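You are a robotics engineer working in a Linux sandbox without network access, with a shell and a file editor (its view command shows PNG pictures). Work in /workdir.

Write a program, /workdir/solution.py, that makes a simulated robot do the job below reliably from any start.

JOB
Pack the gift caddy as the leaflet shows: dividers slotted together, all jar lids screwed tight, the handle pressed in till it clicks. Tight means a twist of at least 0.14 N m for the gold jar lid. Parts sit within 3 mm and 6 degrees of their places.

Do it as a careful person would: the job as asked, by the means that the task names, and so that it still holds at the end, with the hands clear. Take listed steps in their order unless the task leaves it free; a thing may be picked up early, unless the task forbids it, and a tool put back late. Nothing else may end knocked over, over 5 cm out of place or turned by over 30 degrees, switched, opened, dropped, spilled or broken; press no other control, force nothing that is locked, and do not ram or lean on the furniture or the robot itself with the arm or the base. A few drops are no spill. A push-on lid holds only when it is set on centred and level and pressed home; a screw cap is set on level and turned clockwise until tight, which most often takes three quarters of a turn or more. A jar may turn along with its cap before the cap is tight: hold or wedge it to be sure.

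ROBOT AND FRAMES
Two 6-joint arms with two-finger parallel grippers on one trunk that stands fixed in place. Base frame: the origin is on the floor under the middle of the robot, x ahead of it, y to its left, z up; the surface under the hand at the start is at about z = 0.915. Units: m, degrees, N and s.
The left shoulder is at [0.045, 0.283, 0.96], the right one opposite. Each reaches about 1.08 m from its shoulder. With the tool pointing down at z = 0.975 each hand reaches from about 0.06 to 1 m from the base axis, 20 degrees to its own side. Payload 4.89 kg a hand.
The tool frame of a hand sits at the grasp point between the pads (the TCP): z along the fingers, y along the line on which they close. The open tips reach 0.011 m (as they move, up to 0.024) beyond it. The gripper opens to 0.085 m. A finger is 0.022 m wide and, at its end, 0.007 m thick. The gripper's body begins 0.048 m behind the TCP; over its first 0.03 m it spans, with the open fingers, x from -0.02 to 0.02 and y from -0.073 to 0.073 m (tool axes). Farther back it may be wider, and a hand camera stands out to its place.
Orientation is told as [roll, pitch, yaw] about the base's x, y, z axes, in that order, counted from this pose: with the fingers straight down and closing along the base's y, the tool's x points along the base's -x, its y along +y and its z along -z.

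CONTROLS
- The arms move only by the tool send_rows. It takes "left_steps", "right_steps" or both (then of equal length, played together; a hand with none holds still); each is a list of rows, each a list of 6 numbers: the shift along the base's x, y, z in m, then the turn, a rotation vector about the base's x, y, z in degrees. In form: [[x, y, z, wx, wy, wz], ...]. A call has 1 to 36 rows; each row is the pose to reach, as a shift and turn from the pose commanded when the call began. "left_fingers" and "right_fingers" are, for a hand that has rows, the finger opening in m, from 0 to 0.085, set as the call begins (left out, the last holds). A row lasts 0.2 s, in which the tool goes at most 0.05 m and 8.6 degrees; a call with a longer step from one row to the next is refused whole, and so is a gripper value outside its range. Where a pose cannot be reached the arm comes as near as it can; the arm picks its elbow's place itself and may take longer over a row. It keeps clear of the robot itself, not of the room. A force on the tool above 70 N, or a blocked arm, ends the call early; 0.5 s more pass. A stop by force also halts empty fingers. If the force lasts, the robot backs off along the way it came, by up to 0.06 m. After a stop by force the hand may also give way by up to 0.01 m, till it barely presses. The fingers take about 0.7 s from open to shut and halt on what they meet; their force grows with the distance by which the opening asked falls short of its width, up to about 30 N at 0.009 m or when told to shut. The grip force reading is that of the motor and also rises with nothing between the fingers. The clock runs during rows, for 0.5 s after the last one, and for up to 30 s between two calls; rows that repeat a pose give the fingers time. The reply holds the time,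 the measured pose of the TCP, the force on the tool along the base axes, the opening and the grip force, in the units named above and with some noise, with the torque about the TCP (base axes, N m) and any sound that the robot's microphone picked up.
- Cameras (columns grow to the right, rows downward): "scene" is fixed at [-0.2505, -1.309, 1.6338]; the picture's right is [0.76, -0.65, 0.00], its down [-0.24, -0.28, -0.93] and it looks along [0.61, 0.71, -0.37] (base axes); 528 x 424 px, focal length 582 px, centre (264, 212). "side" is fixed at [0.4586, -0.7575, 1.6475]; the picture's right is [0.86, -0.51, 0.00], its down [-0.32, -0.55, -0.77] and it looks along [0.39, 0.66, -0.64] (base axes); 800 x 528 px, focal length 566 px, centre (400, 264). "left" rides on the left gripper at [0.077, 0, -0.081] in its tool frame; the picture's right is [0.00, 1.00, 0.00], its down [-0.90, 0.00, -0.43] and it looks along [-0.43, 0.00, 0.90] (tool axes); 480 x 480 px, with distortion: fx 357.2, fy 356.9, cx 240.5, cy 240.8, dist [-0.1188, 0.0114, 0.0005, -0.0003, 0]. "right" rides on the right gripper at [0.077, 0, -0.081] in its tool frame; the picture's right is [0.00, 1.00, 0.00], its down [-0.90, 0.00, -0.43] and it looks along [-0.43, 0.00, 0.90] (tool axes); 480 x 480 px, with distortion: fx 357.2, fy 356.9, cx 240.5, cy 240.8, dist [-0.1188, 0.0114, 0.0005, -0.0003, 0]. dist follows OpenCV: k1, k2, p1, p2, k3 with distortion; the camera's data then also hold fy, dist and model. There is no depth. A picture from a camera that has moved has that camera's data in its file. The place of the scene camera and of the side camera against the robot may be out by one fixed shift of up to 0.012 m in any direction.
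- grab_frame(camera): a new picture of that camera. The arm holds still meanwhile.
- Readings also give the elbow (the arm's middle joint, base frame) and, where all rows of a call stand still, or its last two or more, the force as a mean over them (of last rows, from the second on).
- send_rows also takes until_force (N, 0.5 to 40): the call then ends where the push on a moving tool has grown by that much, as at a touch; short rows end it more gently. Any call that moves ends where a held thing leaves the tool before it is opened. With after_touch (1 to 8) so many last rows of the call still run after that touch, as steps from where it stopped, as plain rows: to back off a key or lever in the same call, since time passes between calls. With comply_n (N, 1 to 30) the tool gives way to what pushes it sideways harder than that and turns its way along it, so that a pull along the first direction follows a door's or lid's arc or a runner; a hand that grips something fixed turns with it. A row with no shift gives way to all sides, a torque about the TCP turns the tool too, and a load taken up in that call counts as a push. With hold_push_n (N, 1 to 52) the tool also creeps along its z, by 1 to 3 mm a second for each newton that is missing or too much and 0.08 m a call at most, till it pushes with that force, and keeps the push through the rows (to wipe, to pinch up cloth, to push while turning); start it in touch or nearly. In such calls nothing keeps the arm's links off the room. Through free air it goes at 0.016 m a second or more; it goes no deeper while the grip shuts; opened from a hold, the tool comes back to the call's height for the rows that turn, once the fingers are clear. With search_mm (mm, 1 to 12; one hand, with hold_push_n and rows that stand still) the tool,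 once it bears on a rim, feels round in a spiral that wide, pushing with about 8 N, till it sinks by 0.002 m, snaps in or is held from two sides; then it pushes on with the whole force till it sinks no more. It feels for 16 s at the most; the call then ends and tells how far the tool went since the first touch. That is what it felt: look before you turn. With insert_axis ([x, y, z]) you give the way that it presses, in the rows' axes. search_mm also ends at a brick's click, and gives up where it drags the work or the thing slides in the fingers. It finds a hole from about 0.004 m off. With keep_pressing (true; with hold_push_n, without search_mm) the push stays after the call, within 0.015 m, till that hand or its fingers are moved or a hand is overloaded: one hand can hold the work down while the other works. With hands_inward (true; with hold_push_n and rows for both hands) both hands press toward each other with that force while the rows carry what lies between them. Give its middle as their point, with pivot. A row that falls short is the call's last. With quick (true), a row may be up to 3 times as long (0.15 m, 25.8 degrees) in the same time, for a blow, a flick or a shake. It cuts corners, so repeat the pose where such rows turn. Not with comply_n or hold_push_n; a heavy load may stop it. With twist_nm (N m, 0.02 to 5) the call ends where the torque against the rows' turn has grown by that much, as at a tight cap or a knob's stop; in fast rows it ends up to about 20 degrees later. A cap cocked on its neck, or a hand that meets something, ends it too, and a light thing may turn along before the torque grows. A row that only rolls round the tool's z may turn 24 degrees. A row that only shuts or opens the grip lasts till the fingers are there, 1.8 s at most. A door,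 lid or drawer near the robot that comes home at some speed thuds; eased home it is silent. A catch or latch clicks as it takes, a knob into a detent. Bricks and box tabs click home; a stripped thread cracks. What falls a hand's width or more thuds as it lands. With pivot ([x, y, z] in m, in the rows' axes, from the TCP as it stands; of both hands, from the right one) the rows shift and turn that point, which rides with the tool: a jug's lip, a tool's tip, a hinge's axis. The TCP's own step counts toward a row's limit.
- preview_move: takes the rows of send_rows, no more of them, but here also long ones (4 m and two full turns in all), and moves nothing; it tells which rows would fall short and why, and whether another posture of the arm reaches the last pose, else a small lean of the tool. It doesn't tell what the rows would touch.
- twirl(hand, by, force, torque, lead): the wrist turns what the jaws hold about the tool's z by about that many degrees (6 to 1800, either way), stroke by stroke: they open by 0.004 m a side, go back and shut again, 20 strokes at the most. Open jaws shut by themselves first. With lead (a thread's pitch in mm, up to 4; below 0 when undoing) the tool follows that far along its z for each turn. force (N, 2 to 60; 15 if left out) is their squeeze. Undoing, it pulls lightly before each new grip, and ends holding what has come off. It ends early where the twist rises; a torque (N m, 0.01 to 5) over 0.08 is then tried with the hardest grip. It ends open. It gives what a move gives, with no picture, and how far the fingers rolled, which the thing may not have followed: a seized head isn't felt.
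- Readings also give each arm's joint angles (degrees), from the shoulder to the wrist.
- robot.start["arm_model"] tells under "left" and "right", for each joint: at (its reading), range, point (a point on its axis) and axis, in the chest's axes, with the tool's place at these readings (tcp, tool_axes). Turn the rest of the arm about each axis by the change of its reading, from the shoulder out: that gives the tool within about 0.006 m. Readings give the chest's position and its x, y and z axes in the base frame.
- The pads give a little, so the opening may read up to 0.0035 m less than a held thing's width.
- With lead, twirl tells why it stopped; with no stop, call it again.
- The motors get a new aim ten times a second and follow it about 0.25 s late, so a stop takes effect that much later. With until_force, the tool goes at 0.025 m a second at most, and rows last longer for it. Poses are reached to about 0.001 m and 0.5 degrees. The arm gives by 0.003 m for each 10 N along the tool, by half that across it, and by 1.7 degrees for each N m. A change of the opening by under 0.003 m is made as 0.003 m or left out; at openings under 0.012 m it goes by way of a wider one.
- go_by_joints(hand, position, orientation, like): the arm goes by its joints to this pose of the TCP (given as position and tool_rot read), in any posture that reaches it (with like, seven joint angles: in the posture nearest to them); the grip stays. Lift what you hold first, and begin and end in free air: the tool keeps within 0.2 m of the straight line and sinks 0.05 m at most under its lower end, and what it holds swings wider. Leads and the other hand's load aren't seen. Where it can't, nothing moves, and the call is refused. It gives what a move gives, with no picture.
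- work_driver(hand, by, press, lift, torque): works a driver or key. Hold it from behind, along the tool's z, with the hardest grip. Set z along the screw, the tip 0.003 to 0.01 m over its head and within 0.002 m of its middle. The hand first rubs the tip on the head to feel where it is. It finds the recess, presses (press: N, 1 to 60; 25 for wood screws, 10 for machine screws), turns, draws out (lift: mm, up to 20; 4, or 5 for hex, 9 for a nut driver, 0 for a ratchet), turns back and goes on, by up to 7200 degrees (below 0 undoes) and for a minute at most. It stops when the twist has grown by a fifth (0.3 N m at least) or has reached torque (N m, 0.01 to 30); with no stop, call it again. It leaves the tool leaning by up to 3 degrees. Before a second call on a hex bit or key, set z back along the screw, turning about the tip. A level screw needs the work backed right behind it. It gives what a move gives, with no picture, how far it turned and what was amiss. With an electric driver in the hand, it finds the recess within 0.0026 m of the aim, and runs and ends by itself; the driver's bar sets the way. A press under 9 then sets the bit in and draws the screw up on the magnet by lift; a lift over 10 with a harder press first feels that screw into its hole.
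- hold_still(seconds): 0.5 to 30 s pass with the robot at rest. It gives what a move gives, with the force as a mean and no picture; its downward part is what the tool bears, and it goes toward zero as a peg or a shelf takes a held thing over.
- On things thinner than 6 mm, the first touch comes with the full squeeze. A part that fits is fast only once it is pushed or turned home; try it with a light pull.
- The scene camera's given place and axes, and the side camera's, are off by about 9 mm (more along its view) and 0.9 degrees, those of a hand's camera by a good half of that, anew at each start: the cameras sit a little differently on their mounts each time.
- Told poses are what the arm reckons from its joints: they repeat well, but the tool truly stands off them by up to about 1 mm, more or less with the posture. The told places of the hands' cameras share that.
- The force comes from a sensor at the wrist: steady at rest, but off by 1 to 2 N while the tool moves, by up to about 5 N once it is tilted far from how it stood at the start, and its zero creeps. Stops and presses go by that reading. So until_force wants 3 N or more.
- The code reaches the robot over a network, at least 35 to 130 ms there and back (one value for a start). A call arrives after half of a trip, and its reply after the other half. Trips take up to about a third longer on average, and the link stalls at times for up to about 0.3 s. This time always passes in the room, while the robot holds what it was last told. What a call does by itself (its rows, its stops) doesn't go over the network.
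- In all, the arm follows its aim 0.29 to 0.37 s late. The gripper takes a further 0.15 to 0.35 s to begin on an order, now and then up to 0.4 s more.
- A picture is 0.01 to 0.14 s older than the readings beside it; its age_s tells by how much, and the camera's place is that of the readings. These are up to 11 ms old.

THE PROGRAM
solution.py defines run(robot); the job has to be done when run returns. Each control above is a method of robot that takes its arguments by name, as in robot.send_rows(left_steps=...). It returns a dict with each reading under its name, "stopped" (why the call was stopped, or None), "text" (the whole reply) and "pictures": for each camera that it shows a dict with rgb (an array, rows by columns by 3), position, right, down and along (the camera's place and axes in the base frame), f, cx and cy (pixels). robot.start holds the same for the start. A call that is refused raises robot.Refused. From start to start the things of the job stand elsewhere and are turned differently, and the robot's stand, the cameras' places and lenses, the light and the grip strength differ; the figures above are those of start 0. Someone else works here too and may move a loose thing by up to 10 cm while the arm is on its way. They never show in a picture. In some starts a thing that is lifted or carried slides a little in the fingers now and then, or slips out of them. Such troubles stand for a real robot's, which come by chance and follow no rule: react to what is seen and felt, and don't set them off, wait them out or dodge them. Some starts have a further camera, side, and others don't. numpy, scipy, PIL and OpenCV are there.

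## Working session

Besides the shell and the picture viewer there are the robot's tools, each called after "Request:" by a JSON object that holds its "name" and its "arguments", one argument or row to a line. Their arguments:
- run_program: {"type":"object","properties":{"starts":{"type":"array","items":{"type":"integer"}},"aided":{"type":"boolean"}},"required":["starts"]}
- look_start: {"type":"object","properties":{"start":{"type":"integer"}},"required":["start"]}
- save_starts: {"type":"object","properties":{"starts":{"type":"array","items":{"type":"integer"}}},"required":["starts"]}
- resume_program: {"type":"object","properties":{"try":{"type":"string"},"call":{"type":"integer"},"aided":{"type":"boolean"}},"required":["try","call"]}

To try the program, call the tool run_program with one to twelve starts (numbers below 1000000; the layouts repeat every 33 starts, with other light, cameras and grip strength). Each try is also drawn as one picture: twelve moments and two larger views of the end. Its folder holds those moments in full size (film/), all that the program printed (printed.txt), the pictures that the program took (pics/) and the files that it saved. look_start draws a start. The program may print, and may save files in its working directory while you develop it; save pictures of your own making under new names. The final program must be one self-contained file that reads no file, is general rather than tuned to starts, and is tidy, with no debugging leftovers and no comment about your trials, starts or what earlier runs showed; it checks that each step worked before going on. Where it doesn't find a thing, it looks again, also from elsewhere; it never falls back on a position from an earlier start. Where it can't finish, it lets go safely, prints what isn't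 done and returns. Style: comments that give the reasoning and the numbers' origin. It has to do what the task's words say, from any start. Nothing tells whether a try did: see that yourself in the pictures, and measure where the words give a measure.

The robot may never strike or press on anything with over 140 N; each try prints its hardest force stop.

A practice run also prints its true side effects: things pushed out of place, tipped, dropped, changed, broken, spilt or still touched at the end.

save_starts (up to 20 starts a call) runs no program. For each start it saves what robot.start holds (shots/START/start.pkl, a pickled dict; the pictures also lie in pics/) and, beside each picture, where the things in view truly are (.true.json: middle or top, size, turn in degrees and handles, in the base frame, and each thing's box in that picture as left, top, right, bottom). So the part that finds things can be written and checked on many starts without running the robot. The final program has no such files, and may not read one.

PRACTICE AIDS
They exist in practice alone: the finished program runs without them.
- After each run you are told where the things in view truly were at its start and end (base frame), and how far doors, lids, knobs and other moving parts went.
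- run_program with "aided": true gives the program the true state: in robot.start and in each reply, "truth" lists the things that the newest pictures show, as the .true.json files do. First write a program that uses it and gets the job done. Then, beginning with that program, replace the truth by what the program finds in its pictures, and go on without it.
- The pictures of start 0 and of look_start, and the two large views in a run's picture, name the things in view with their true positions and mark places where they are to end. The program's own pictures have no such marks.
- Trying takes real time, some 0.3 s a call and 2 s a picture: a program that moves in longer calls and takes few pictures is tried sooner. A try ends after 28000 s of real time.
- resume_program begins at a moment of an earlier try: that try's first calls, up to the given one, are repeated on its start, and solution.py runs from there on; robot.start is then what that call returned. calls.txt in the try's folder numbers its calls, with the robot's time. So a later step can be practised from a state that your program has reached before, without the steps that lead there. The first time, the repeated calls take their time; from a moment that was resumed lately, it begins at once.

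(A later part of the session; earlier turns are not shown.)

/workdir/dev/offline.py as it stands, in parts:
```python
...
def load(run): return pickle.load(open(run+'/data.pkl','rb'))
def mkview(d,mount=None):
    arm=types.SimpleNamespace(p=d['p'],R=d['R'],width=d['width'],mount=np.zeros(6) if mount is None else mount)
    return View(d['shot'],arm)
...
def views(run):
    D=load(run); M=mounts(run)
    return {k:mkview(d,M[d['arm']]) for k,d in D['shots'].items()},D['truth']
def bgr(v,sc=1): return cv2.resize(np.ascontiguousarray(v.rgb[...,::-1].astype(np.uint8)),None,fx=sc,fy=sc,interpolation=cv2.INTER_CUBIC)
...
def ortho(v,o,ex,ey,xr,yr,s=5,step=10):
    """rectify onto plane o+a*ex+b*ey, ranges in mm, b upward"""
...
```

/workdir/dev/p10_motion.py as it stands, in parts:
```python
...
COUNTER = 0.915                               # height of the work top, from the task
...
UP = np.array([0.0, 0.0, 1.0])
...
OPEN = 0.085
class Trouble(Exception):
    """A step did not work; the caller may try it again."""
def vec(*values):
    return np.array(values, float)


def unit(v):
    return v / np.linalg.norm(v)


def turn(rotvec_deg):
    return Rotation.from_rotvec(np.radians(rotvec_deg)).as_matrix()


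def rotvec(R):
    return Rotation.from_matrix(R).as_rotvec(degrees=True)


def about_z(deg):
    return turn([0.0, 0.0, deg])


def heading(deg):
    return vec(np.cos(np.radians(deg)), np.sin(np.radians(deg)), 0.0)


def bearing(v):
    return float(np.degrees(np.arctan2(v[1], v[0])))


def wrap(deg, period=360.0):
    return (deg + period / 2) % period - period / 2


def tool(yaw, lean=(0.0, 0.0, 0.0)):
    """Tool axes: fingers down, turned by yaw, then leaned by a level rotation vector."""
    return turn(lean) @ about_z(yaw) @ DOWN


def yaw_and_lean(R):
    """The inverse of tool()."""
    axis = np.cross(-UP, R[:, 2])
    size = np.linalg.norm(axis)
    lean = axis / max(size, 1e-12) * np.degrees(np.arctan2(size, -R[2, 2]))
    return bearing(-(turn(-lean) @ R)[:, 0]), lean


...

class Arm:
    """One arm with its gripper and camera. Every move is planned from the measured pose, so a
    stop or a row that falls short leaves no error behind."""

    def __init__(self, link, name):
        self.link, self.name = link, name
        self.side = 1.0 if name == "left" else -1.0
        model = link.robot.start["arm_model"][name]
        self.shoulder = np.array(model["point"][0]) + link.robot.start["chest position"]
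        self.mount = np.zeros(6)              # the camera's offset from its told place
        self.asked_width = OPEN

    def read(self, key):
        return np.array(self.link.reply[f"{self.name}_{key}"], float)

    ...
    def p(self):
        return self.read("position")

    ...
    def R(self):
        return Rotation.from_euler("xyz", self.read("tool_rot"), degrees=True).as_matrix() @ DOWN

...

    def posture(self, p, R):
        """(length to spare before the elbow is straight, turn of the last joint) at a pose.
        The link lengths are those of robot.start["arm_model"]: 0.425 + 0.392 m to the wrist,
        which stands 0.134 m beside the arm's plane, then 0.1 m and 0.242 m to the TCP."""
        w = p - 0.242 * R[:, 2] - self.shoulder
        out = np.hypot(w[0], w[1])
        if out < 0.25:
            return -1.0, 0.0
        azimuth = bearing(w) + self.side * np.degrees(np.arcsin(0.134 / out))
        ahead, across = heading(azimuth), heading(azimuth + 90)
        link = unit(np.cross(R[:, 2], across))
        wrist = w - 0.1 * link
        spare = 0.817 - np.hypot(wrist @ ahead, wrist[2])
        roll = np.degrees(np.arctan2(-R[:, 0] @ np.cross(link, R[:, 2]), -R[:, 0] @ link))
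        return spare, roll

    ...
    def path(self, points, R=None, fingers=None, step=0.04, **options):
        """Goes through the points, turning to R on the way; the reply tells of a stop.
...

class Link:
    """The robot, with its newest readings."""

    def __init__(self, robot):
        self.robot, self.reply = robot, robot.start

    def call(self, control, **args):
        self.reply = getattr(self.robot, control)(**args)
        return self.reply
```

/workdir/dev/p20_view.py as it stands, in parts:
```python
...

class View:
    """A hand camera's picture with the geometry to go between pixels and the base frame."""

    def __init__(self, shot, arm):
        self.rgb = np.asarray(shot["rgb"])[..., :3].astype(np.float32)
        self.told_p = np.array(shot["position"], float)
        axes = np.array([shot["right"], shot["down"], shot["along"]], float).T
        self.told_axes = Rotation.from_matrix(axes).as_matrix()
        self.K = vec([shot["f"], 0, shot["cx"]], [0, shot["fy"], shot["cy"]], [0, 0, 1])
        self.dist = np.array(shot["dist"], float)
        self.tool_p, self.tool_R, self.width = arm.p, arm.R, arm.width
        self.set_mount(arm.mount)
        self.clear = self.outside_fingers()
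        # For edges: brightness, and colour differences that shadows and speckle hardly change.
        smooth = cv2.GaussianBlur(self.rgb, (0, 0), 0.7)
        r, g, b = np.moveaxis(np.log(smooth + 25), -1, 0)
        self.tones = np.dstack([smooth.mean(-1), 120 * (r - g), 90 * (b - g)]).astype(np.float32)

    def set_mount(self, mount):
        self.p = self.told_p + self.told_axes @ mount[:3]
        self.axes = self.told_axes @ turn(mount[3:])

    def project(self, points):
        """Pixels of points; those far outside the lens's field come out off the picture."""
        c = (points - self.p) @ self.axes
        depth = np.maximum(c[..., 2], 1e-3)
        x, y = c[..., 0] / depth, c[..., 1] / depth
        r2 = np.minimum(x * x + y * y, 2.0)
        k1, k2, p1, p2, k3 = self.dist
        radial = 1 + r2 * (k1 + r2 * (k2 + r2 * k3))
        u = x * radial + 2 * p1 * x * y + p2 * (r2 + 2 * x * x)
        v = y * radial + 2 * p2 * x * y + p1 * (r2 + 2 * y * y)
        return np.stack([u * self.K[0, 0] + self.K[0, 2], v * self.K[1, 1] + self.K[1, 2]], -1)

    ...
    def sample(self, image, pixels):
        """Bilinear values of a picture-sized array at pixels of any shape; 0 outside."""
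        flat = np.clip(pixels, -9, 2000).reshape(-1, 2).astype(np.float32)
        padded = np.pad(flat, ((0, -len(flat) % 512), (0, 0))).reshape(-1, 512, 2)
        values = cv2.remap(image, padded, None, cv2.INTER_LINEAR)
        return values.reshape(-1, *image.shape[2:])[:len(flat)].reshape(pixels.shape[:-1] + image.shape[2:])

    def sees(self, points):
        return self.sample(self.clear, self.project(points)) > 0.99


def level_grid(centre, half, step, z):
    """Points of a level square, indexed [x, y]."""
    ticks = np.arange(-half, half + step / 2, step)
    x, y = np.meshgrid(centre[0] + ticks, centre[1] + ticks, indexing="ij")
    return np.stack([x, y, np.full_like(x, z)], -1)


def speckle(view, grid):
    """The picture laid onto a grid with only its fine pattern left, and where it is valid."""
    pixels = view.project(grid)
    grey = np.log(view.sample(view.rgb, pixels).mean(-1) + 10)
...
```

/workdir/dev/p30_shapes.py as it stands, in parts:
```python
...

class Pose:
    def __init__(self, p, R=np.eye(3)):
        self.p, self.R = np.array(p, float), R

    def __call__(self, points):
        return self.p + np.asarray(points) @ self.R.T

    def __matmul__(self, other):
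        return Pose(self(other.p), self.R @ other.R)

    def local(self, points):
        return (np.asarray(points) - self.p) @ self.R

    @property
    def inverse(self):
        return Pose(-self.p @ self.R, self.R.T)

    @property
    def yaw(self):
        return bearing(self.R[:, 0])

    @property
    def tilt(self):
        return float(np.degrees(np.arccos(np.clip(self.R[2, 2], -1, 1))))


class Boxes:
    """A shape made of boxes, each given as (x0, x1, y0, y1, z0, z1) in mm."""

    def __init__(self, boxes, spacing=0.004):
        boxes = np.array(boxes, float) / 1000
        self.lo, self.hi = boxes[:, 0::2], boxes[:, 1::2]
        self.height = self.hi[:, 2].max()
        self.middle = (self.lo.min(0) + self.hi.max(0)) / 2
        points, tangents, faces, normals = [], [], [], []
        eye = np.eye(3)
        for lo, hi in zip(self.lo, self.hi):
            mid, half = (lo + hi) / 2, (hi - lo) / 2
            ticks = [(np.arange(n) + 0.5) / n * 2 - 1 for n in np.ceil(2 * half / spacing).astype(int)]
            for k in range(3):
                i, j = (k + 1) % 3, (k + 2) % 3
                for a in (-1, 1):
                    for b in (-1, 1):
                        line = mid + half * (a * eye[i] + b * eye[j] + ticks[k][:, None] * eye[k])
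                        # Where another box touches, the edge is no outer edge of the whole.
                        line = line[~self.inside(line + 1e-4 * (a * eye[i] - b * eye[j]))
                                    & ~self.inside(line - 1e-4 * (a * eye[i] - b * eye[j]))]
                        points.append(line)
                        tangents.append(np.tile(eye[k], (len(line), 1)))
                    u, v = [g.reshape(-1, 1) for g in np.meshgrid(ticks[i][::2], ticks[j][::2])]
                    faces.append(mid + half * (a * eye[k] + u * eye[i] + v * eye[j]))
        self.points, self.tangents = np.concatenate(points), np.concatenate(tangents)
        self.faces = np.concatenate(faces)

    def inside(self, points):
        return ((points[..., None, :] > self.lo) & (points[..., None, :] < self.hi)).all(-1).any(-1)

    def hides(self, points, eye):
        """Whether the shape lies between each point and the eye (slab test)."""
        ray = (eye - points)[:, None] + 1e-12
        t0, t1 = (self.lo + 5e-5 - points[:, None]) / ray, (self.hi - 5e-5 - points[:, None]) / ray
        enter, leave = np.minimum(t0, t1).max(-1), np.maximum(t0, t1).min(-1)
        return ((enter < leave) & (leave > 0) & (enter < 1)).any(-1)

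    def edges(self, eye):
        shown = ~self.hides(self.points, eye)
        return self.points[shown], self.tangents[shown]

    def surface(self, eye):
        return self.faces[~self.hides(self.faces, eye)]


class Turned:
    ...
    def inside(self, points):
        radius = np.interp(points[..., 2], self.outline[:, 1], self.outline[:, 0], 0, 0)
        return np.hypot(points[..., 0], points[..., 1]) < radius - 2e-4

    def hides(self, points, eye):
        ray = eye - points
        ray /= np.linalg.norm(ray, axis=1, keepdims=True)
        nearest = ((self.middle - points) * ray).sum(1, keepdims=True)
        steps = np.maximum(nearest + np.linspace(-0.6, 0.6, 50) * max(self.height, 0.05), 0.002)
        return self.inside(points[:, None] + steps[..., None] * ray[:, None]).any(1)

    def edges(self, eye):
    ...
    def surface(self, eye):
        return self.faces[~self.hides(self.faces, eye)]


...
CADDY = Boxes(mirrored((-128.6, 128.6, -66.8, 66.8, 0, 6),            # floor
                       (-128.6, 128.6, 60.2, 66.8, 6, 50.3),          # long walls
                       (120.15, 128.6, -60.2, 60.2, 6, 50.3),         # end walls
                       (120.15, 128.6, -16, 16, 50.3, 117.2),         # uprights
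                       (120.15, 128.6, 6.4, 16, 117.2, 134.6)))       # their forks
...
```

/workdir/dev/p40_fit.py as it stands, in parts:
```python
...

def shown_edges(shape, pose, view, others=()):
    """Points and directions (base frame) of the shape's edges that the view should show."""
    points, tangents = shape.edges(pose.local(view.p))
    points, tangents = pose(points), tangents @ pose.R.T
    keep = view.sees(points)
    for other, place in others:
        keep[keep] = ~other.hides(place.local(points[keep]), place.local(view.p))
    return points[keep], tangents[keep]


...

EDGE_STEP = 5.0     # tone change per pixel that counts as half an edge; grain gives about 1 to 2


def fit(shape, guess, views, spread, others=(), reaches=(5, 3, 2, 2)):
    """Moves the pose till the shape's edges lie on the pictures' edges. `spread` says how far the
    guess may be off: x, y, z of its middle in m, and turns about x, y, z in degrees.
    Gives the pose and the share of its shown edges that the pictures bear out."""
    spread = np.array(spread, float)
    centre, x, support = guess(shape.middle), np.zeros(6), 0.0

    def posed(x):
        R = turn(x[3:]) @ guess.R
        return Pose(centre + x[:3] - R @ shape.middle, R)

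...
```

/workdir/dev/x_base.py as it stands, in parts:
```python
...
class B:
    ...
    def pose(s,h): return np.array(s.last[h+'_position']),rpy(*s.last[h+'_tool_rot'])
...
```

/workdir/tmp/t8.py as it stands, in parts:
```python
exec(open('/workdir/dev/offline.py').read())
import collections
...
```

View /workdir/tmp/a.png

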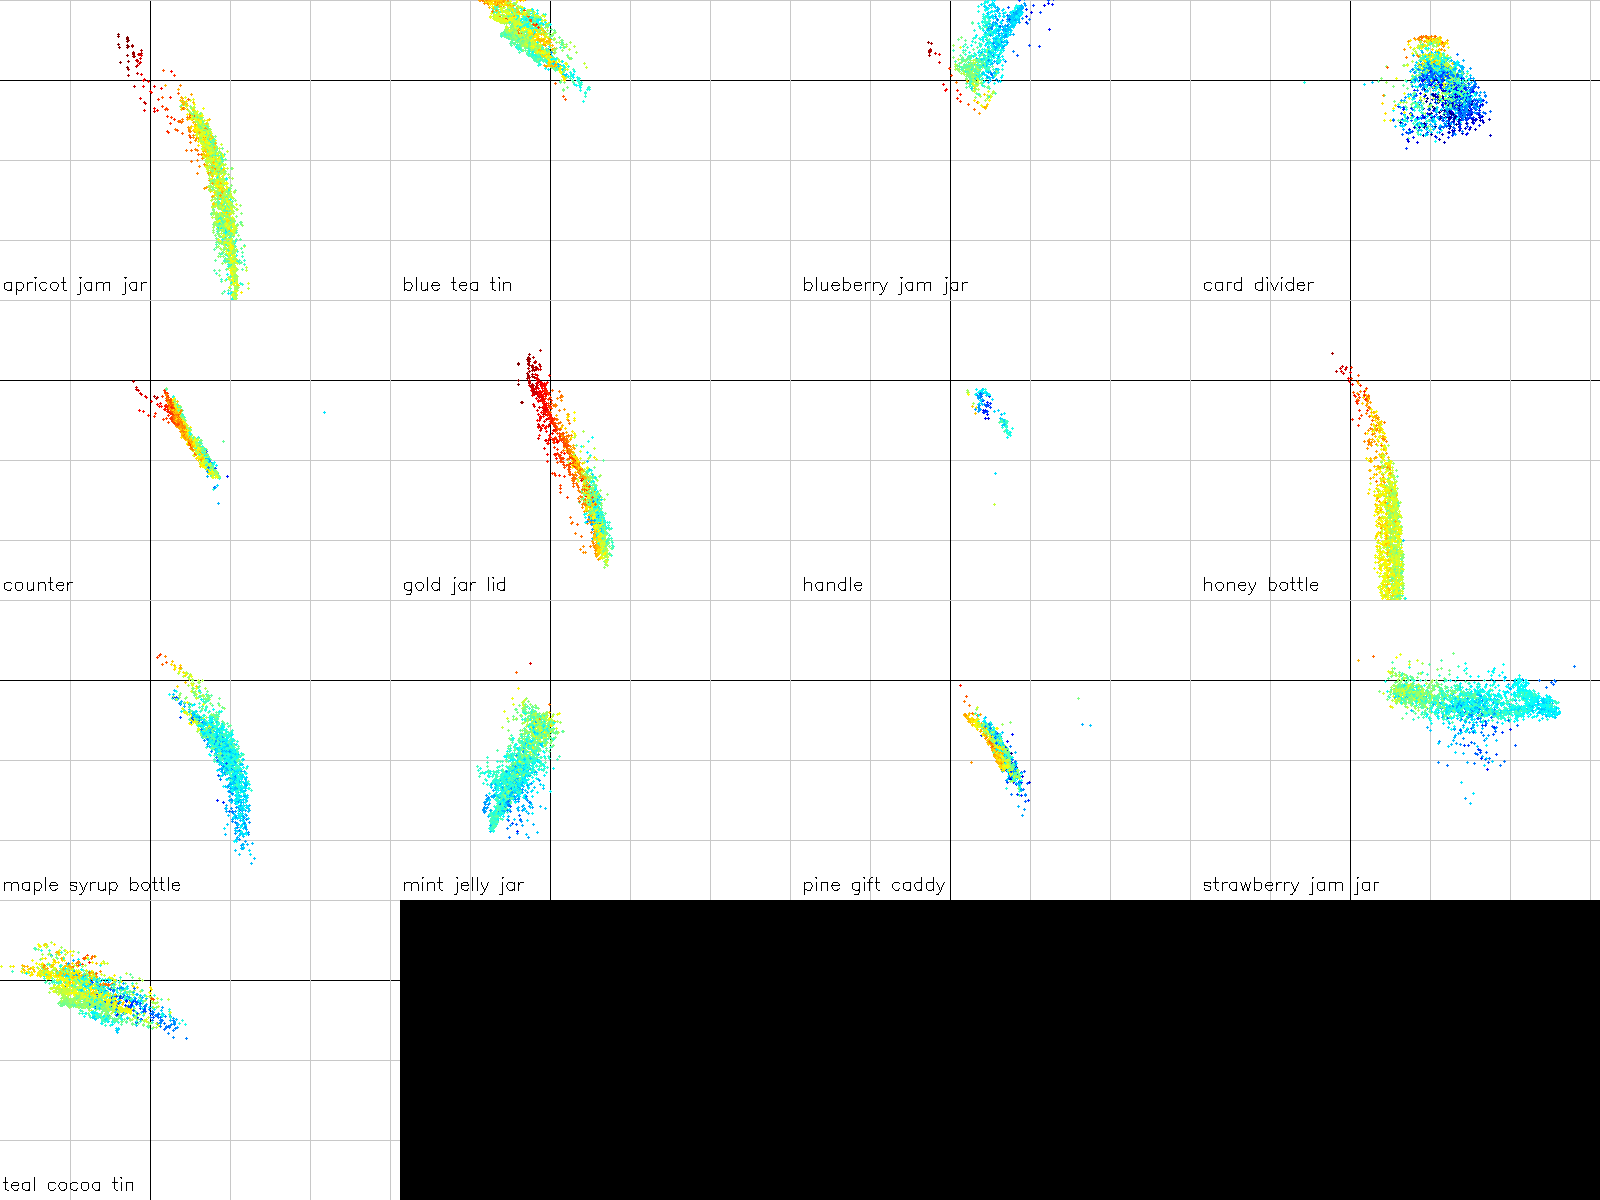

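```bash
cd /workdir && python - <<'EOF'
s=open('dev/p20_view.py').read()
s=s.replace("""        self.set_mount(arm.mount)
""","""        self.set_mount(arm.mount)
        self.gain, self.likenesses = arm.gain, {}
""")
s=s.replace('''    def sees(self, points):
        return self.sample(self.clear, self.project(points)) > 0.99
''','''    def sees(self, points):
        return self.sample(self.clear, self.project(points)) > 0.99

    def likeness(self, colour):
        """Picture of how well each pixel fits one of COLOURS, from 0 to 1."""
        if colour not in self.likenesses:
            rgb = cv2.GaussianBlur(self.rgb, (0, 0), 0.8) * self.gain + 20
            values = np.log([rgb.mean(-1), rgb[..., 0] / rgb[..., 1], rgb[..., 2] / rgb[..., 1]])
            fits = [np.prod([np.clip(0.5 + np.minimum(v - lo, hi - v) / soft, 0, 1)
                             for v, (lo, hi), soft in zip(values, box, (0.25, 0.1, 0.14))], 0)
                    for box in COLOURS[colour]]
            self.likenesses[colour] = (np.max(fits, 0) * self.clear).astype(np.float32)
        return self.likenesses[colour]
''')
s=s.replace('''class View:
''','''# Each camera's colours are scaled so that the counter comes out as COUNTER_RGB. A colour is a list
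# of boxes in the logarithms of (brightness, red / green, blue / green), with 20 added to each
# channel against the grain; the boxes span what lit and shaded faces show in the hand cameras.
COUNTER_RGB = vec(190, 160, 125)
COLOURS = {
    "pine": [((4.0, 5.15), (0.24, 0.45), (-0.72, -0.30))],
    "card": [((3.5, 5.0), (0.42, 0.90), (-0.25, 0.30))],
    "walnut": [((3.5, 4.58), (0.12, 0.48), (-0.45, 0.02))],
    "gold": [((4.2, 5.8), (0.05, 0.39), (-1.40, -0.55)), ((5.3, 6.0), (-0.30, 0.25), (-0.70, 0.25))],
    "tea": [((4.0, 5.4), (-0.60, 0.06), (0.13, 0.90))],
    "cocoa": [((4.0, 5.3), (-0.90, -0.17), (-0.32, 0.12))],
    "maple": [((3.9, 4.60), (0.35, 0.70), (-1.30, -0.28))],
    "honey": [((4.5, 5.3), (0.10, 0.34), (-2.20, -0.62))],
    "strawberry": [((3.9, 5.0), (0.58, 1.60), (-0.40, 0.10))],
    "apricot": [((4.48, 5.3), (0.37, 0.66), (-2.20, -0.45))],
    "blueberry": [((3.7, 4.75), (0.12, 0.65), (0.07, 0.80))],
    "mint": [((3.9, 5.0), (-0.60, -0.04), (-1.20, -0.35))],
    "heart": [((3.7, 5.2), (0.62, 1.80), (-0.50, 0.25))],
}


class View:
''',1)
s+='''
def counter_gain(views):
    """The factors that bring the counter under the views' tools to COUNTER_RGB."""
    grid = level_grid(np.mean([v.tool_p for v in views], 0), 0.1, 0.005, COUNTER).reshape(-1, 3)
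    seen = [v.sample(v.rgb, v.project(grid[v.sees(grid)])) for v in views]
    return COUNTER_RGB / np.median(np.concatenate(seen), 0)

'''
open('dev/p20_view.py','w').write(s)
s=open('dev/p10_motion.py').read()
s=s.replace("""        self.asked_width = OPEN
""","""        self.gain = np.ones(3)                # and what evens out its colour cast
        self.asked_width = OPEN
""",1)
open('dev/p10_motion.py','w').write(s)
s=open('dev/offline.py').read()
s=s.replace("def mkview(d,mount=None):","def mkview(d,mount=None,gain=np.ones(3)):").replace("width=d['width'],","width=d['width'],gain=gain,")
s=s.replace("    return {k:mkview(d,M[d['arm']]) for","    G={h:counter_gain([mkview(D['shots'][f'{h[0]}cal{i}'],M[h]) for i in range(5)]) for h in M}\n    return {k:mkview(d,M[d['arm']],G[d['arm']]) for")
open('dev/offline.py','w').write(s)
EOF
cat > dev/p50_search.py <<'EOF'

# ---------------------------------------------------------------------------------------------
# Searching the counter
# ---------------------------------------------------------------------------------------------

CELL = 0.002        # grid of the maps; a pixel covers about 1 mm at the distance of an overview
MARGIN = 72         # cells round the searched area, for the caddy's half diagonal
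WAYS = 8            # edge directions told apart


class Maps:
    """The views laid onto level planes. Seen so, a level edge or a point of a thing falls on the
    same cell in every view, and moving the thing only shifts its pattern."""

    def __init__(self, views, lo, hi):
        self.views, self.lo = views, np.array(lo[:2])
        self.count = np.ceil((np.array(hi[:2]) - self.lo) / (2 * CELL)).astype(int) + 1
        self.ticks = [self.lo[k] + CELL * np.arange(-MARGIN, 2 * self.count[k] + MARGIN) for k in (0, 1)]
        self.levels, self.layers = {}, {}

    def level(self, z):
        if z not in self.levels:
            x, y = np.meshgrid(*self.ticks, indexing="ij")
            pixels = [v.project(np.dstack([x, y, np.full_like(x, z)])).astype(np.float32) for v in self.views]
            self.levels[z] = [(v, at, v.sample(v.clear, at)) for v, at in zip(self.views, pixels)]
        return self.levels[z]

    def layer(self, z, what):
        """Mean over the views of a colour's likeness, or of the edges that run one way."""
        if (z, what) not in self.layers:
            level = self.level(z)
            watchers = np.maximum(sum(clear for _, _, clear in level), 1)
            if what in COLOURS:
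                self.layers[z, what] = sum(v.sample(v.likeness(what), at) for v, at, _ in level) / watchers
            else:
                sums = np.zeros((WAYS, *watchers.shape), np.float32)
                for v, at, clear in level:
                    tones = v.sample(v.tones, at)
                    dx, dy = [cv2.Sobel(tones, -1, *d, scale=0.125) for d in ((0, 1), (1, 0))]
                    xx, yy, xy = (dx * dx).sum(-1), (dy * dy).sum(-1), (dx * dy).sum(-1)
                    strength = (xx + yy) / (xx + yy + EDGE_STEP ** 2) * cv2.erode(clear, None)
                    for k in range(WAYS):
                        c, s, _ = heading(180 * k / WAYS + 90)
                        share = (c * c * xx + s * s * yy + 2 * c * s * xy) / (xx + yy + 1e-6)
                        sums[k] += cv2.dilate((strength * share ** 6).astype(np.float32), None)
                self.layers.update({(z, k): sums[k] / watchers for k in range(WAYS)})
        return self.layers[z, what]

    def mean(self, points, whats, step):
        """For each place of the area: the mean of the layers under the points moved there."""
        total = np.zeros(self.count, np.float32)
        cells = np.round(points[:, :2] / CELL).astype(int) + MARGIN
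        for (i, j), z, what in zip(cells, np.round(points[:, 2] / step) * step, whats):
            total += self.layer(round(z, 4), what)[i:i + 2 * self.count[0]:2, j:j + 2 * self.count[1]:2]
        return total / len(points)

    def likely(self, shape, colour, rest, yaws, number):
        """The best few places for a shape that lies as `rest` does, turned by one of the yaws."""
        points, tangents = shape.edges(rest.local(rest(shape.middle) + 5 * UP + [0.01, 0.01, 0]))
        points, tangents = rest(points), tangents @ rest.R.T
        # Low edges are mostly hidden in a slanted view; upright ones are not level.
        keep = (np.abs(tangents[:, 2]) < 0.5) & (points[:, 2] > COUNTER + 0.3 * (points[:, 2].max() - COUNTER))
        pick = np.random.default_rng(0).permutation
        chosen = pick(np.flatnonzero(keep))[:160]
        points, tangents, faces = points[chosen], tangents[chosen], pick(rest(shape.faces))[:100]
        faces = faces + 0.15 * (rest(shape.middle) - faces)
        scores = []
        for yaw in yaws:
            Q = about_z(yaw)
            ways = [int(round((bearing(t) + yaw) / 180 * WAYS)) % WAYS for t in tangents]
            scores.append(self.mean(points @ Q.T, ways, 0.004)
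                          * np.sqrt(self.mean(faces @ Q.T, [colour] * len(faces), 0.012)))
        best, which = np.max(scores, 0), np.argmax(scores, 0)
        peaks = np.argwhere((best == ndimage.maximum_filter(best, 7)) & (best > 0.1))
        peaks = sorted(peaks, key=lambda c: -best[tuple(c)])[:number]
        return [(best[tuple(c)], Pose([*(self.lo + 2 * CELL * c), 0], about_z(yaws[which[tuple(c)]])) @ rest) for c in peaks]


def colour_share(shape, colour, pose, views, others=()):
    """How much of the shape's shown surface has the colour."""
    values = []
    for view in views:
        points = shape.surface(pose.local(view.p))
        points = pose(points + 0.1 * (shape.middle - points))
        points = points[view.sees(points)]
        for other, place in others:
            points = points[~other.hides(place.local(points), place.local(view.p))]
        values.append(view.sample(view.likeness(colour), view.project(points)) if len(points) else [])
    values = np.concatenate(values)
    return float(values.sum() / max(len(values), 15))
EOF
cat > tmp/t9.py <<'EOF'
exec(open('/workdir/dev/offline.py').read())
runs=[r for r in sorted(glob.glob('runs/00[56]_*')) if os.path.exists(r+'/data.pkl')][int(sys.argv[1]):int(sys.argv[2])]
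K={'l':[('caddy',CADDY,'pine',np.arange(0,180,2.5)),('long',LONG,'card',np.arange(0,180,2.5)),('short',SHORT,'card',np.arange(0,180,4)),('tea t',TIN,'tea',np.arange(0,90,10)),('cocoa',TIN,'cocoa',np.arange(0,90,10))],
 'r':[('lid',LID,'gold',[0]),('handle',HANDLE,'walnut',np.arange(0,180,2.5))]+[(n,JAR,n,[0]) for n in('strawberry','apricot','blueberry','mint')]+[(n,BOTTLE,n,[0]) for n in('maple','honey')]}
for r in runs:
    V,T=views(r); print(r)
    for h,lo,hi in(('l',(.45,-.15),(1.0,.8)),('r',(.45,-.72),(1.05,.1))):
        t0=time.time()
        vs=[V[h+'ov0'],V[h+'ov1']]+([V['brd1']] if h=='l' and 'brd1' in V else [V['try1']] if h=='r' and 'try1' in V else [])
        M=Maps(vs,lo,hi)
        for n,sh,c,yaws in K[h]:
            line=f'  {n:10s}'
            for sc,P in M.likely(sh,c,Pose([0,0,COUNTER if n=='caddy' else .921]),yaws,6 if n in('lid','short') else 3):
                P,s=fit(sh,P,vs,[.004,.004,.004,.5,.5,3],reaches=(6,4,2,2)); cs=colour_share(sh,c,P,vs)
                d=[np.linalg.norm(P.p[:2]-t['centre'][:2])*1000 for t in T if n in t['name']]
                line+=f' | {sc:.2f} {s:.2f} {cs:.2f} '+(f'[{min(d):.1f}]' if d and min(d)<15 else f'({P.p[0]:.2f},{P.p[1]:.2f})')
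            print(line)
        print('  t',round(time.time()-t0,1))
EOF
python tmp/t9.py 0 3
```

```text
runs/005_start0
  caddy      | 0.74 0.67 0.87 [0.4] | 0.52 0.39 0.81 (0.76,0.09) | 0.47 0.38 0.75 (0.68,0.08)
  long       | 0.73 0.69 0.78 [0.7] | 0.66 0.44 0.81 (0.88,0.50) | 0.56 0.49 0.75 (0.88,0.53)
  short      | 0.81 0.58 0.96 (0.87,0.53) | 0.77 0.68 0.91 [0.3] | 0.77 0.48 0.95 (0.88,0.50) | 0.75 0.68 0.87 [0.6] | 0.75 0.56 0.90 (0.88,0.47) | 0.69 0.81 0.65 [0.7]
  tea t      | 0.67 0.69 0.71 [1.0] | 0.19 0.29 0.10 (1.00,0.55) | 0.18 0.30 0.07 (0.98,0.55)
  cocoa      | 0.63 0.61 0.62 [2.7] | 0.20 0.17 0.37 (0.89,0.39) | 0.20 0.18 0.26 (0.85,0.43)
  t 3.5
  lid        | 0.87 0.94 0.97 [0.7] | 0.86 0.94 0.85 [0.2] | 0.83 0.69 0.99 (0.76,-0.45) | 0.81 0.90 0.86 [0.5] | 0.42 0.32 0.67 (0.95,-0.38) | 0.33 0.24 0.90 (0.70,-0.19)
  handle     | 0.70 0.46 0.74 (0.74,-0.54) | 0.66 0.83 0.78 (0.99,-0.30) | 0.64 0.42 0.73 (0.67,-0.53)
  strawberry | 0.55 0.78 0.43 [0.7] | 0.37 0.38 0.44 (0.75,-0.63) | 0.26 0.37 0.19 (0.70,-0.56)
  apricot    | 0.47 0.74 0.45 [0.2] | 0.20 0.53 0.11 (0.92,-0.23) | 0.14 0.24 0.11 (0.83,-0.15)
  blueberry  | 0.60 0.72 0.66 [1.1] | 0.15 0.30 0.16 (0.84,-0.48) | 0.13 0.25 0.11 (0.90,-0.41)
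  mint       | 0.52 0.80 0.53 [0.2] | 0.16 0.28 0.21 (0.87,-0.24) | 0.15 0.72 0.05 (0.84,-0.21)
  maple      | 0.35 0.77 0.25 [0.6] | 0.18 0.34 0.19 (0.73,-0.60) | 0.16 0.38 0.04 (0.69,-0.58)
  honey      | 0.50 0.75 0.41 [0.8] | 0.26 0.20 0.29 (0.77,-0.45) | 0.23 0.32 0.35 (1.03,-0.33)
  t 3.0
runs/005_start10
  caddy      | 0.79 0.78 0.79 [0.5] | 0.35 0.17 0.43 (0.75,0.49) | 0.35 0.26 0.42 (0.84,0.47)
  long       | 0.77 0.79 0.76 [0.5] | 0.46 0.27 0.33 (0.73,0.51) | 0.45 0.32 0.37 (0.83,0.52)
  short      | 0.87 0.68 0.96 (0.90,0.54) | 0.87 0.71 0.90 [0.8] | 0.82 0.80 0.81 [0.7] | 0.82 0.62 0.87 (0.90,0.48) | 0.80 0.72 0.80 [0.8] | 0.27 0.18 0.35 (0.93,0.57)
  tea t      | 0.65 0.69 0.64 [1.1] | 0.25 0.29 0.21 (1.00,0.55) | 0.22 0.53 0.05 (0.96,0.03)
  cocoa      | 0.65 0.66 0.51 [0.9] | 0.24 0.21 0.35 (0.88,0.39) | 0.21 0.18 0.31 (0.85,0.46)
  t 3.4
  lid        | 0.87 0.89 0.94 [2.0] | 0.84 0.90 0.90 [2.0] | 0.84 0.68 0.98 (0.73,-0.41) | 0.83 0.87 0.83 [1.5] | 0.38 0.30 0.46 (0.94,-0.34) | 0.25 0.17 0.57 (0.70,-0.19)
  handle     | 0.69 0.47 0.89 (0.74,-0.53) | 0.62 0.75 0.77 (0.98,-0.28) | 0.61 0.33 0.75 (0.67,-0.53)
  strawberry | 0.54 0.74 0.45 [1.5] | 0.36 0.36 0.42 (0.75,-0.62) | 0.27 0.41 0.20 (0.69,-0.56)
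  apricot    | 0.44 0.66 0.39 [1.2] | 0.14 0.23 0.11 (0.86,-0.20) | 0.13 0.40 0.06 (0.91,-0.21)
  blueberry  | 0.33 0.31 0.33 (0.89,-0.46)
  mint       | 0.49 0.70 0.52 [1.9] | 0.17 0.28 0.25 (0.86,-0.21) | 0.17 0.32 0.25 (0.83,-0.21)
  maple      | 0.34 0.74 0.27 [1.4] | 0.18 0.47 0.12 (0.70,-0.58) | 0.18 0.26 0.24 (0.72,-0.60)
  honey      | 0.47 0.73 0.38 [1.0] | 0.23 0.19 0.34 (0.74,-0.30) | 0.22 0.15 0.31 (0.74,-0.42)
  t 2.8
runs/006_start13
  caddy      | 0.49 0.78 0.91 [0.6] | 0.40 0.50 0.80 (0.79,-0.03) | 0.40 0.26 0.65 (0.72,-0.00)
  long       | 0.71 0.80 0.65 [0.3] | 0.67 0.55 0.67 (0.90,0.40) | 0.54 0.59 0.57 (0.90,0.44)
  short      | 0.84 0.67 0.91 [0.8] | 0.83 0.74 0.80 [0.2] | 0.81 0.80 0.83 [0.4] | 0.79 0.65 0.77 (0.91,0.38) | 0.75 0.70 0.75 (0.90,0.44) | 0.75 0.61 0.75 (0.90,0.42)
  tea t      | 0.66 0.65 0.49 [0.5] | 0.39 0.26 0.84 (1.00,0.45) | 0.33 0.26 0.83 (1.00,0.49)
  cocoa      | 0.66 0.59 0.42 [1.3] | 0.23 0.31 0.53 (0.90,0.31) | 0.12 0.37 0.01 (0.95,0.03)
  t 2.9
  lid        | 0.87 0.90 0.93 [0.7] | 0.84 0.92 0.91 [1.0] | 0.83 0.87 0.86 (0.75,-0.50) | 0.83 0.90 0.87 [1.6] | 0.31 0.44 0.44 (0.91,-0.52) | 0.31 0.24 0.47 (0.85,-0.58)
  handle     | 0.58 0.79 0.69 (0.98,-0.42) | 0.53 0.59 0.66 (0.98,-0.39) | 0.48 0.52 0.44 (1.04,-0.61)
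  strawberry | 0.56 0.75 0.46 [1.5] | 0.16 0.33 0.13 (0.84,-0.62) | 0.14 0.25 0.20 (0.83,-0.40)
  apricot    | 0.49 0.66 0.43 [2.0] | 0.18 0.38 0.11 (0.91,-0.35) | 0.13 0.36 0.13 (0.85,-0.07)
  blueberry  | 0.68 0.69 0.57 [1.1] | 0.14 0.24 0.22 (0.82,-0.48)
  mint       | 0.52 0.73 0.54 [1.5] | 0.17 0.20 0.27 (0.87,-0.35) | 0.13 0.66 0.03 (0.85,-0.30)
  maple      | 0.35 0.72 0.31 [1.7] | 0.19 0.25 0.11 (0.62,-0.03) | 0.18 0.36 0.14 (0.94,0.01)
  honey      | 0.52 0.75 0.48 [1.5] | 0.22 0.25 0.28 (0.76,-0.30) | 0.20 0.26 0.27 (0.75,-0.34)
  t 2.6
```

```bash
cd /workdir && cat > tmp/t10.py <<'EOF'
exec(open('/workdir/dev/offline.py').read())
V,T=views('runs/006_start18'); t=[t for t in T if 'caddy' in t['name']][0]
C,s=fit(CADDY,Pose([*t['centre'][:2],COUNTER],about_z(t['yaw'])),[V['cad0'],V['cad1'],V['cad2']],[.003,.003,.001,.1,.1,1]); print(s)
cv2.imwrite('tmp/a.png',np.vstack([ortho(V[k],C([0,-.0668,0]),C.R[:,0],UP,(-130,130),(-5,55),4) for k in('lov1','cad0')]))
EOF
python tmp/t10.py
python - <<'EOF'
import re
s=open('/workdir/dev/p30_shapes.py').read()
i=s.index('class Pose:'); j=s.index('class Boxes:')
pose=s[i:j]; s=s[:i]+s[j:]
s=s.replace('''    def hides(self, points, eye):
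        """Whether the shape lies''','''    def distance(self, points):
        """From each point to the nearest box; below 0 inside."""
        out = np.maximum(self.lo - points[:, None], points[:, None] - self.hi)
        return (np.linalg.norm(np.maximum(out, 0), axis=-1) + np.minimum(out.max(-1), 0)).min(-1)

    def hides(self, points, eye):
        """Whether the shape lies''')
open('/workdir/dev/p30_shapes.py','w').write(s)
pose=pose.replace('''    @property
    def inverse''','''    def moved(self, shift):
        return Pose(self.p + shift, self.R)

    def turned(self, rotvec_deg, about):
        return Pose(about + turn(rotvec_deg) @ (self.p - about), turn(rotvec_deg) @ self.R)

    def gap(self, other):
        """Distance (m) and angle (degrees) to another pose."""
        return np.linalg.norm(self.p - other.p), np.linalg.norm(rotvec(self.R @ other.R.T))

    @property
    def inverse''').replace('class Pose:\n','class Pose:\n    """A place and axes; calling it takes points from its own frame to the outer one."""\n\n')
s=open('/workdir/dev/p10_motion.py').read()
s=s.replace('class Arm:',pose+'class Arm:')
i=s.index('    def posture(')
s=s[:i]+'''    @property
    def pose(self):
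        return Pose(self.p, self.R)

    def posture(self, pose):
        """(length to spare before the elbow is straight, turn of the last joint) at a pose.
        The link lengths are those of robot.start["arm_model"]: 0.425 + 0.392 m to the wrist,
        which stands 0.134 m beside the arm's plane, then 0.1 m and 0.242 m to the TCP."""
        x, _, z = pose.R.T
        w = pose.p - 0.242 * z - self.shoulder
        out = np.hypot(w[0], w[1])
        if out < 0.25:
            return -1.0, 0.0
        azimuth = bearing(w) + self.side * np.degrees(np.arcsin(0.134 / out))
        link = unit(np.cross(z, heading(azimuth + 90)))
        wrist = w - 0.1 * link
        spare = 0.817 - np.hypot(wrist @ heading(azimuth), wrist[2])
        return spare, np.degrees(np.arctan2(-x @ np.cross(link, z), -x @ link))

    def reaches(self, pose, spare=0.006):
        left, roll = self.posture(pose)
        return left >= spare and abs(roll) < 165     # the joint ends at 175 degrees

    def within_reach(self, pose):
        """The pose, leaned outward about the finger tips as far as its distance calls for."""
        axis = unit(np.cross(pose.p - self.shoulder, UP))
        for lean in range(0, 50, 2):
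            leaned = pose.turned(lean * axis, pose([0, 0, 0.02]))
            if self.posture(leaned)[0] >= 0.012:
                return leaned
        raise Trouble(f"the {self.name} arm does not reach {np.round(pose.p, 2)}")

    def send(self, rows, fingers=None, **options):
        args = {f"{self.name}_steps": [[float(x) for x in row] for row in rows]}
        if fingers is not None:
            args[f"{self.name}_fingers"] = float(np.clip(fingers, 0.0, OPEN))
        return self.link.call("send_rows", **args, **options)

    def path(self, goal, via=(), fingers=None, step=0.04, sweep_step=7.5, **options):
        """Goes by way of some points to a pose; gives the reason for a stop, if any.
        The yaw runs the way round that keeps the last joint inside its range."""
        start = self.pose
        corners = np.array([start.p, *via, goal.p])
        along = np.r_[0, np.cumsum(np.linalg.norm(np.diff(corners, axis=0), axis=1) + 1e-9)]
        (yaw0, lean0), (yaw1, lean1) = yaw_and_lean(start.R), yaw_and_lean(goal.R)
        roll = self.posture(goal)[1] - self.posture(start)[1]
        sweep = roll + wrap(yaw1 - yaw0 - roll)
        # A row may turn 8.6 degrees; the ramps below make the fastest row 1.25 times the mean.
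        count = 1.25 * max(along[-1] / step, np.hypot(sweep, np.linalg.norm(lean1 - lean0)) / sweep_step)
        count = max(int(np.ceil(count)), 1)
        t = np.arange(1, count + 1) / count
        t = np.where(t < 0.2, t * t / 0.32, np.where(t > 0.8, 1 - (1 - t) ** 2 / 0.32, 1.25 * t - 0.125))
        poses = [Pose([np.interp(s * along[-1], along, c) for c in corners.T],
                      tool(yaw0 + s * sweep, lean0 + s * (lean1 - lean0))) for s in np.r_[t, 1]]
        # A call takes 36 rows, and has to stay under half a turn for a rotation vector to be clear.
        calls = int(np.ceil(max(len(poses) / 36, abs(sweep) / 130)))
        for chunk in np.array_split(poses, calls):
            rows = [np.r_[pose.p - start.p, rotvec(pose.R @ start.R.T)] for pose in chunk]
            stopped = self.send(rows, fingers, **options)["stopped"]
            if stopped:
                return stopped
            start, fingers = chunk[-1], None
        return None

    def go(self, goal, via=(), fingers=None, step=0.04, exact=False):
        """A move through free air that has to arrive."""
        stopped = self.path(goal, via, fingers, step)
        for _ in range(3):
            miss, twist = self.pose.gap(goal)
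            if stopped or ((miss < 0.0003 and twist < 0.15) if exact else (miss < 0.003 and twist < 1.5)):
                break
            stopped = self.path(goal)
        if stopped or self.pose.gap(goal)[0] > 0.004:
            raise Trouble(f"the {self.name} arm did not get to {np.round(goal.p, 2)}: {stopped}")

    def fingers(self, width):
        self.send([np.zeros(6)] * 2, width)
        return self.width

    def picture(self):
        shot = self.link.robot.grab_frame(camera=self.name)["pictures"][self.name]
        return View(shot, self)


'''+s[s.index('class Link:'):]
s=s.replace("        self.asked_width = OPEN\n","")
open('/workdir/dev/p10_motion.py','w').write(s)
s=open('/workdir/dev/p40_fit.py').read()
s=s.replace("def fit(shape, guess, views, spread, others=(), reaches=(5, 3, 2, 2)):","def fit(shape, guess, views, spread, others=(), reaches=(5, 3, 2, 2), axes=np.eye(3)):")
s=s.replace("x, y, z of its middle in m, and turns about x, y, z in degrees.","along each of the axes in m (its middle), and about each in degrees.")
s=s.replace("""        R = turn(x[3:]) @ guess.R
        return Pose(centre + x[:3] - R @ shape.middle, R)""","""        R = turn(axes @ x[3:]) @ guess.R
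        return Pose(centre + axes @ x[:3] - R @ shape.middle, R)""")
s=s.replace("EDGE_STEP = 5.0     # tone change per pixel that counts as half an edge; grain gives about 1 to 2\n\n\n","")
s=s.replace("def shown_edges(","EDGE_STEP = 5.0     # tone change per pixel that counts as half an edge; grain gives about 1 to 2\n\n\ndef shown_edges(",1)
open('/workdir/dev/p40_fit.py','w').write(s)
s=open('/workdir/dev/p20_view.py').read()
s=s.replace('''    def project(self''','''    def carry(self, move):
        """Moves the camera's supposed place rigidly."""
        self.p, self.axes = move(self.p), move.R @ self.axes

    def project(self''')
open('/workdir/dev/p20_view.py','w').write(s)
EOF
```

```text
Traceback (most recent call last):
  File "/workdir/tmp/t10.py", line 3, in <module>
    C,s=fit(CADDY,Pose([*t['centre'][:2],COUNTER],about_z(t['yaw'])),[V['cad0'],V['cad1'],V['cad2']],[.003,.003,.001,.1,.1,1]); print(s)
                                                                                ~^^^^^^^^
KeyError: 'cad1'
```

View /workdir/tmp/a.png

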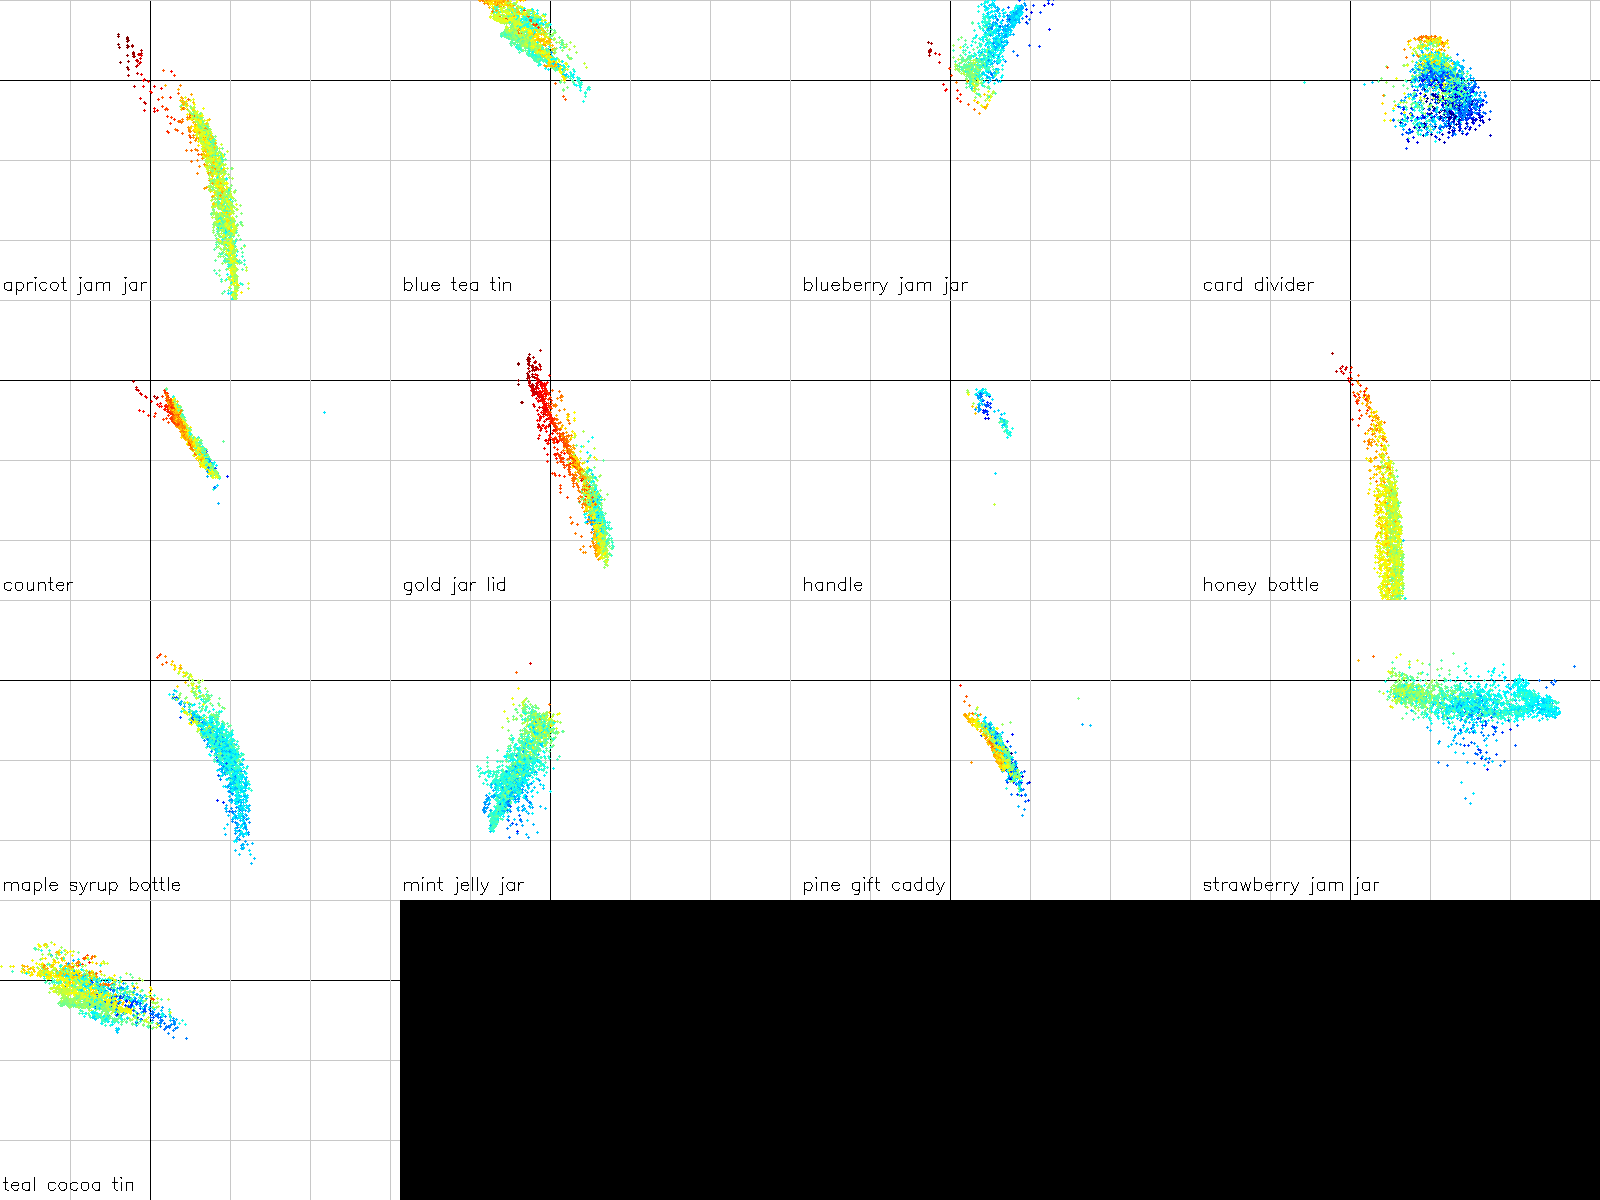

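```bash
cd /workdir && sed -i "s/V\['cad1'\],V\['cad2'\]/V['lov1']/" tmp/t10.py && python tmp/t10.py
```

```text
0.7498728036880493
```

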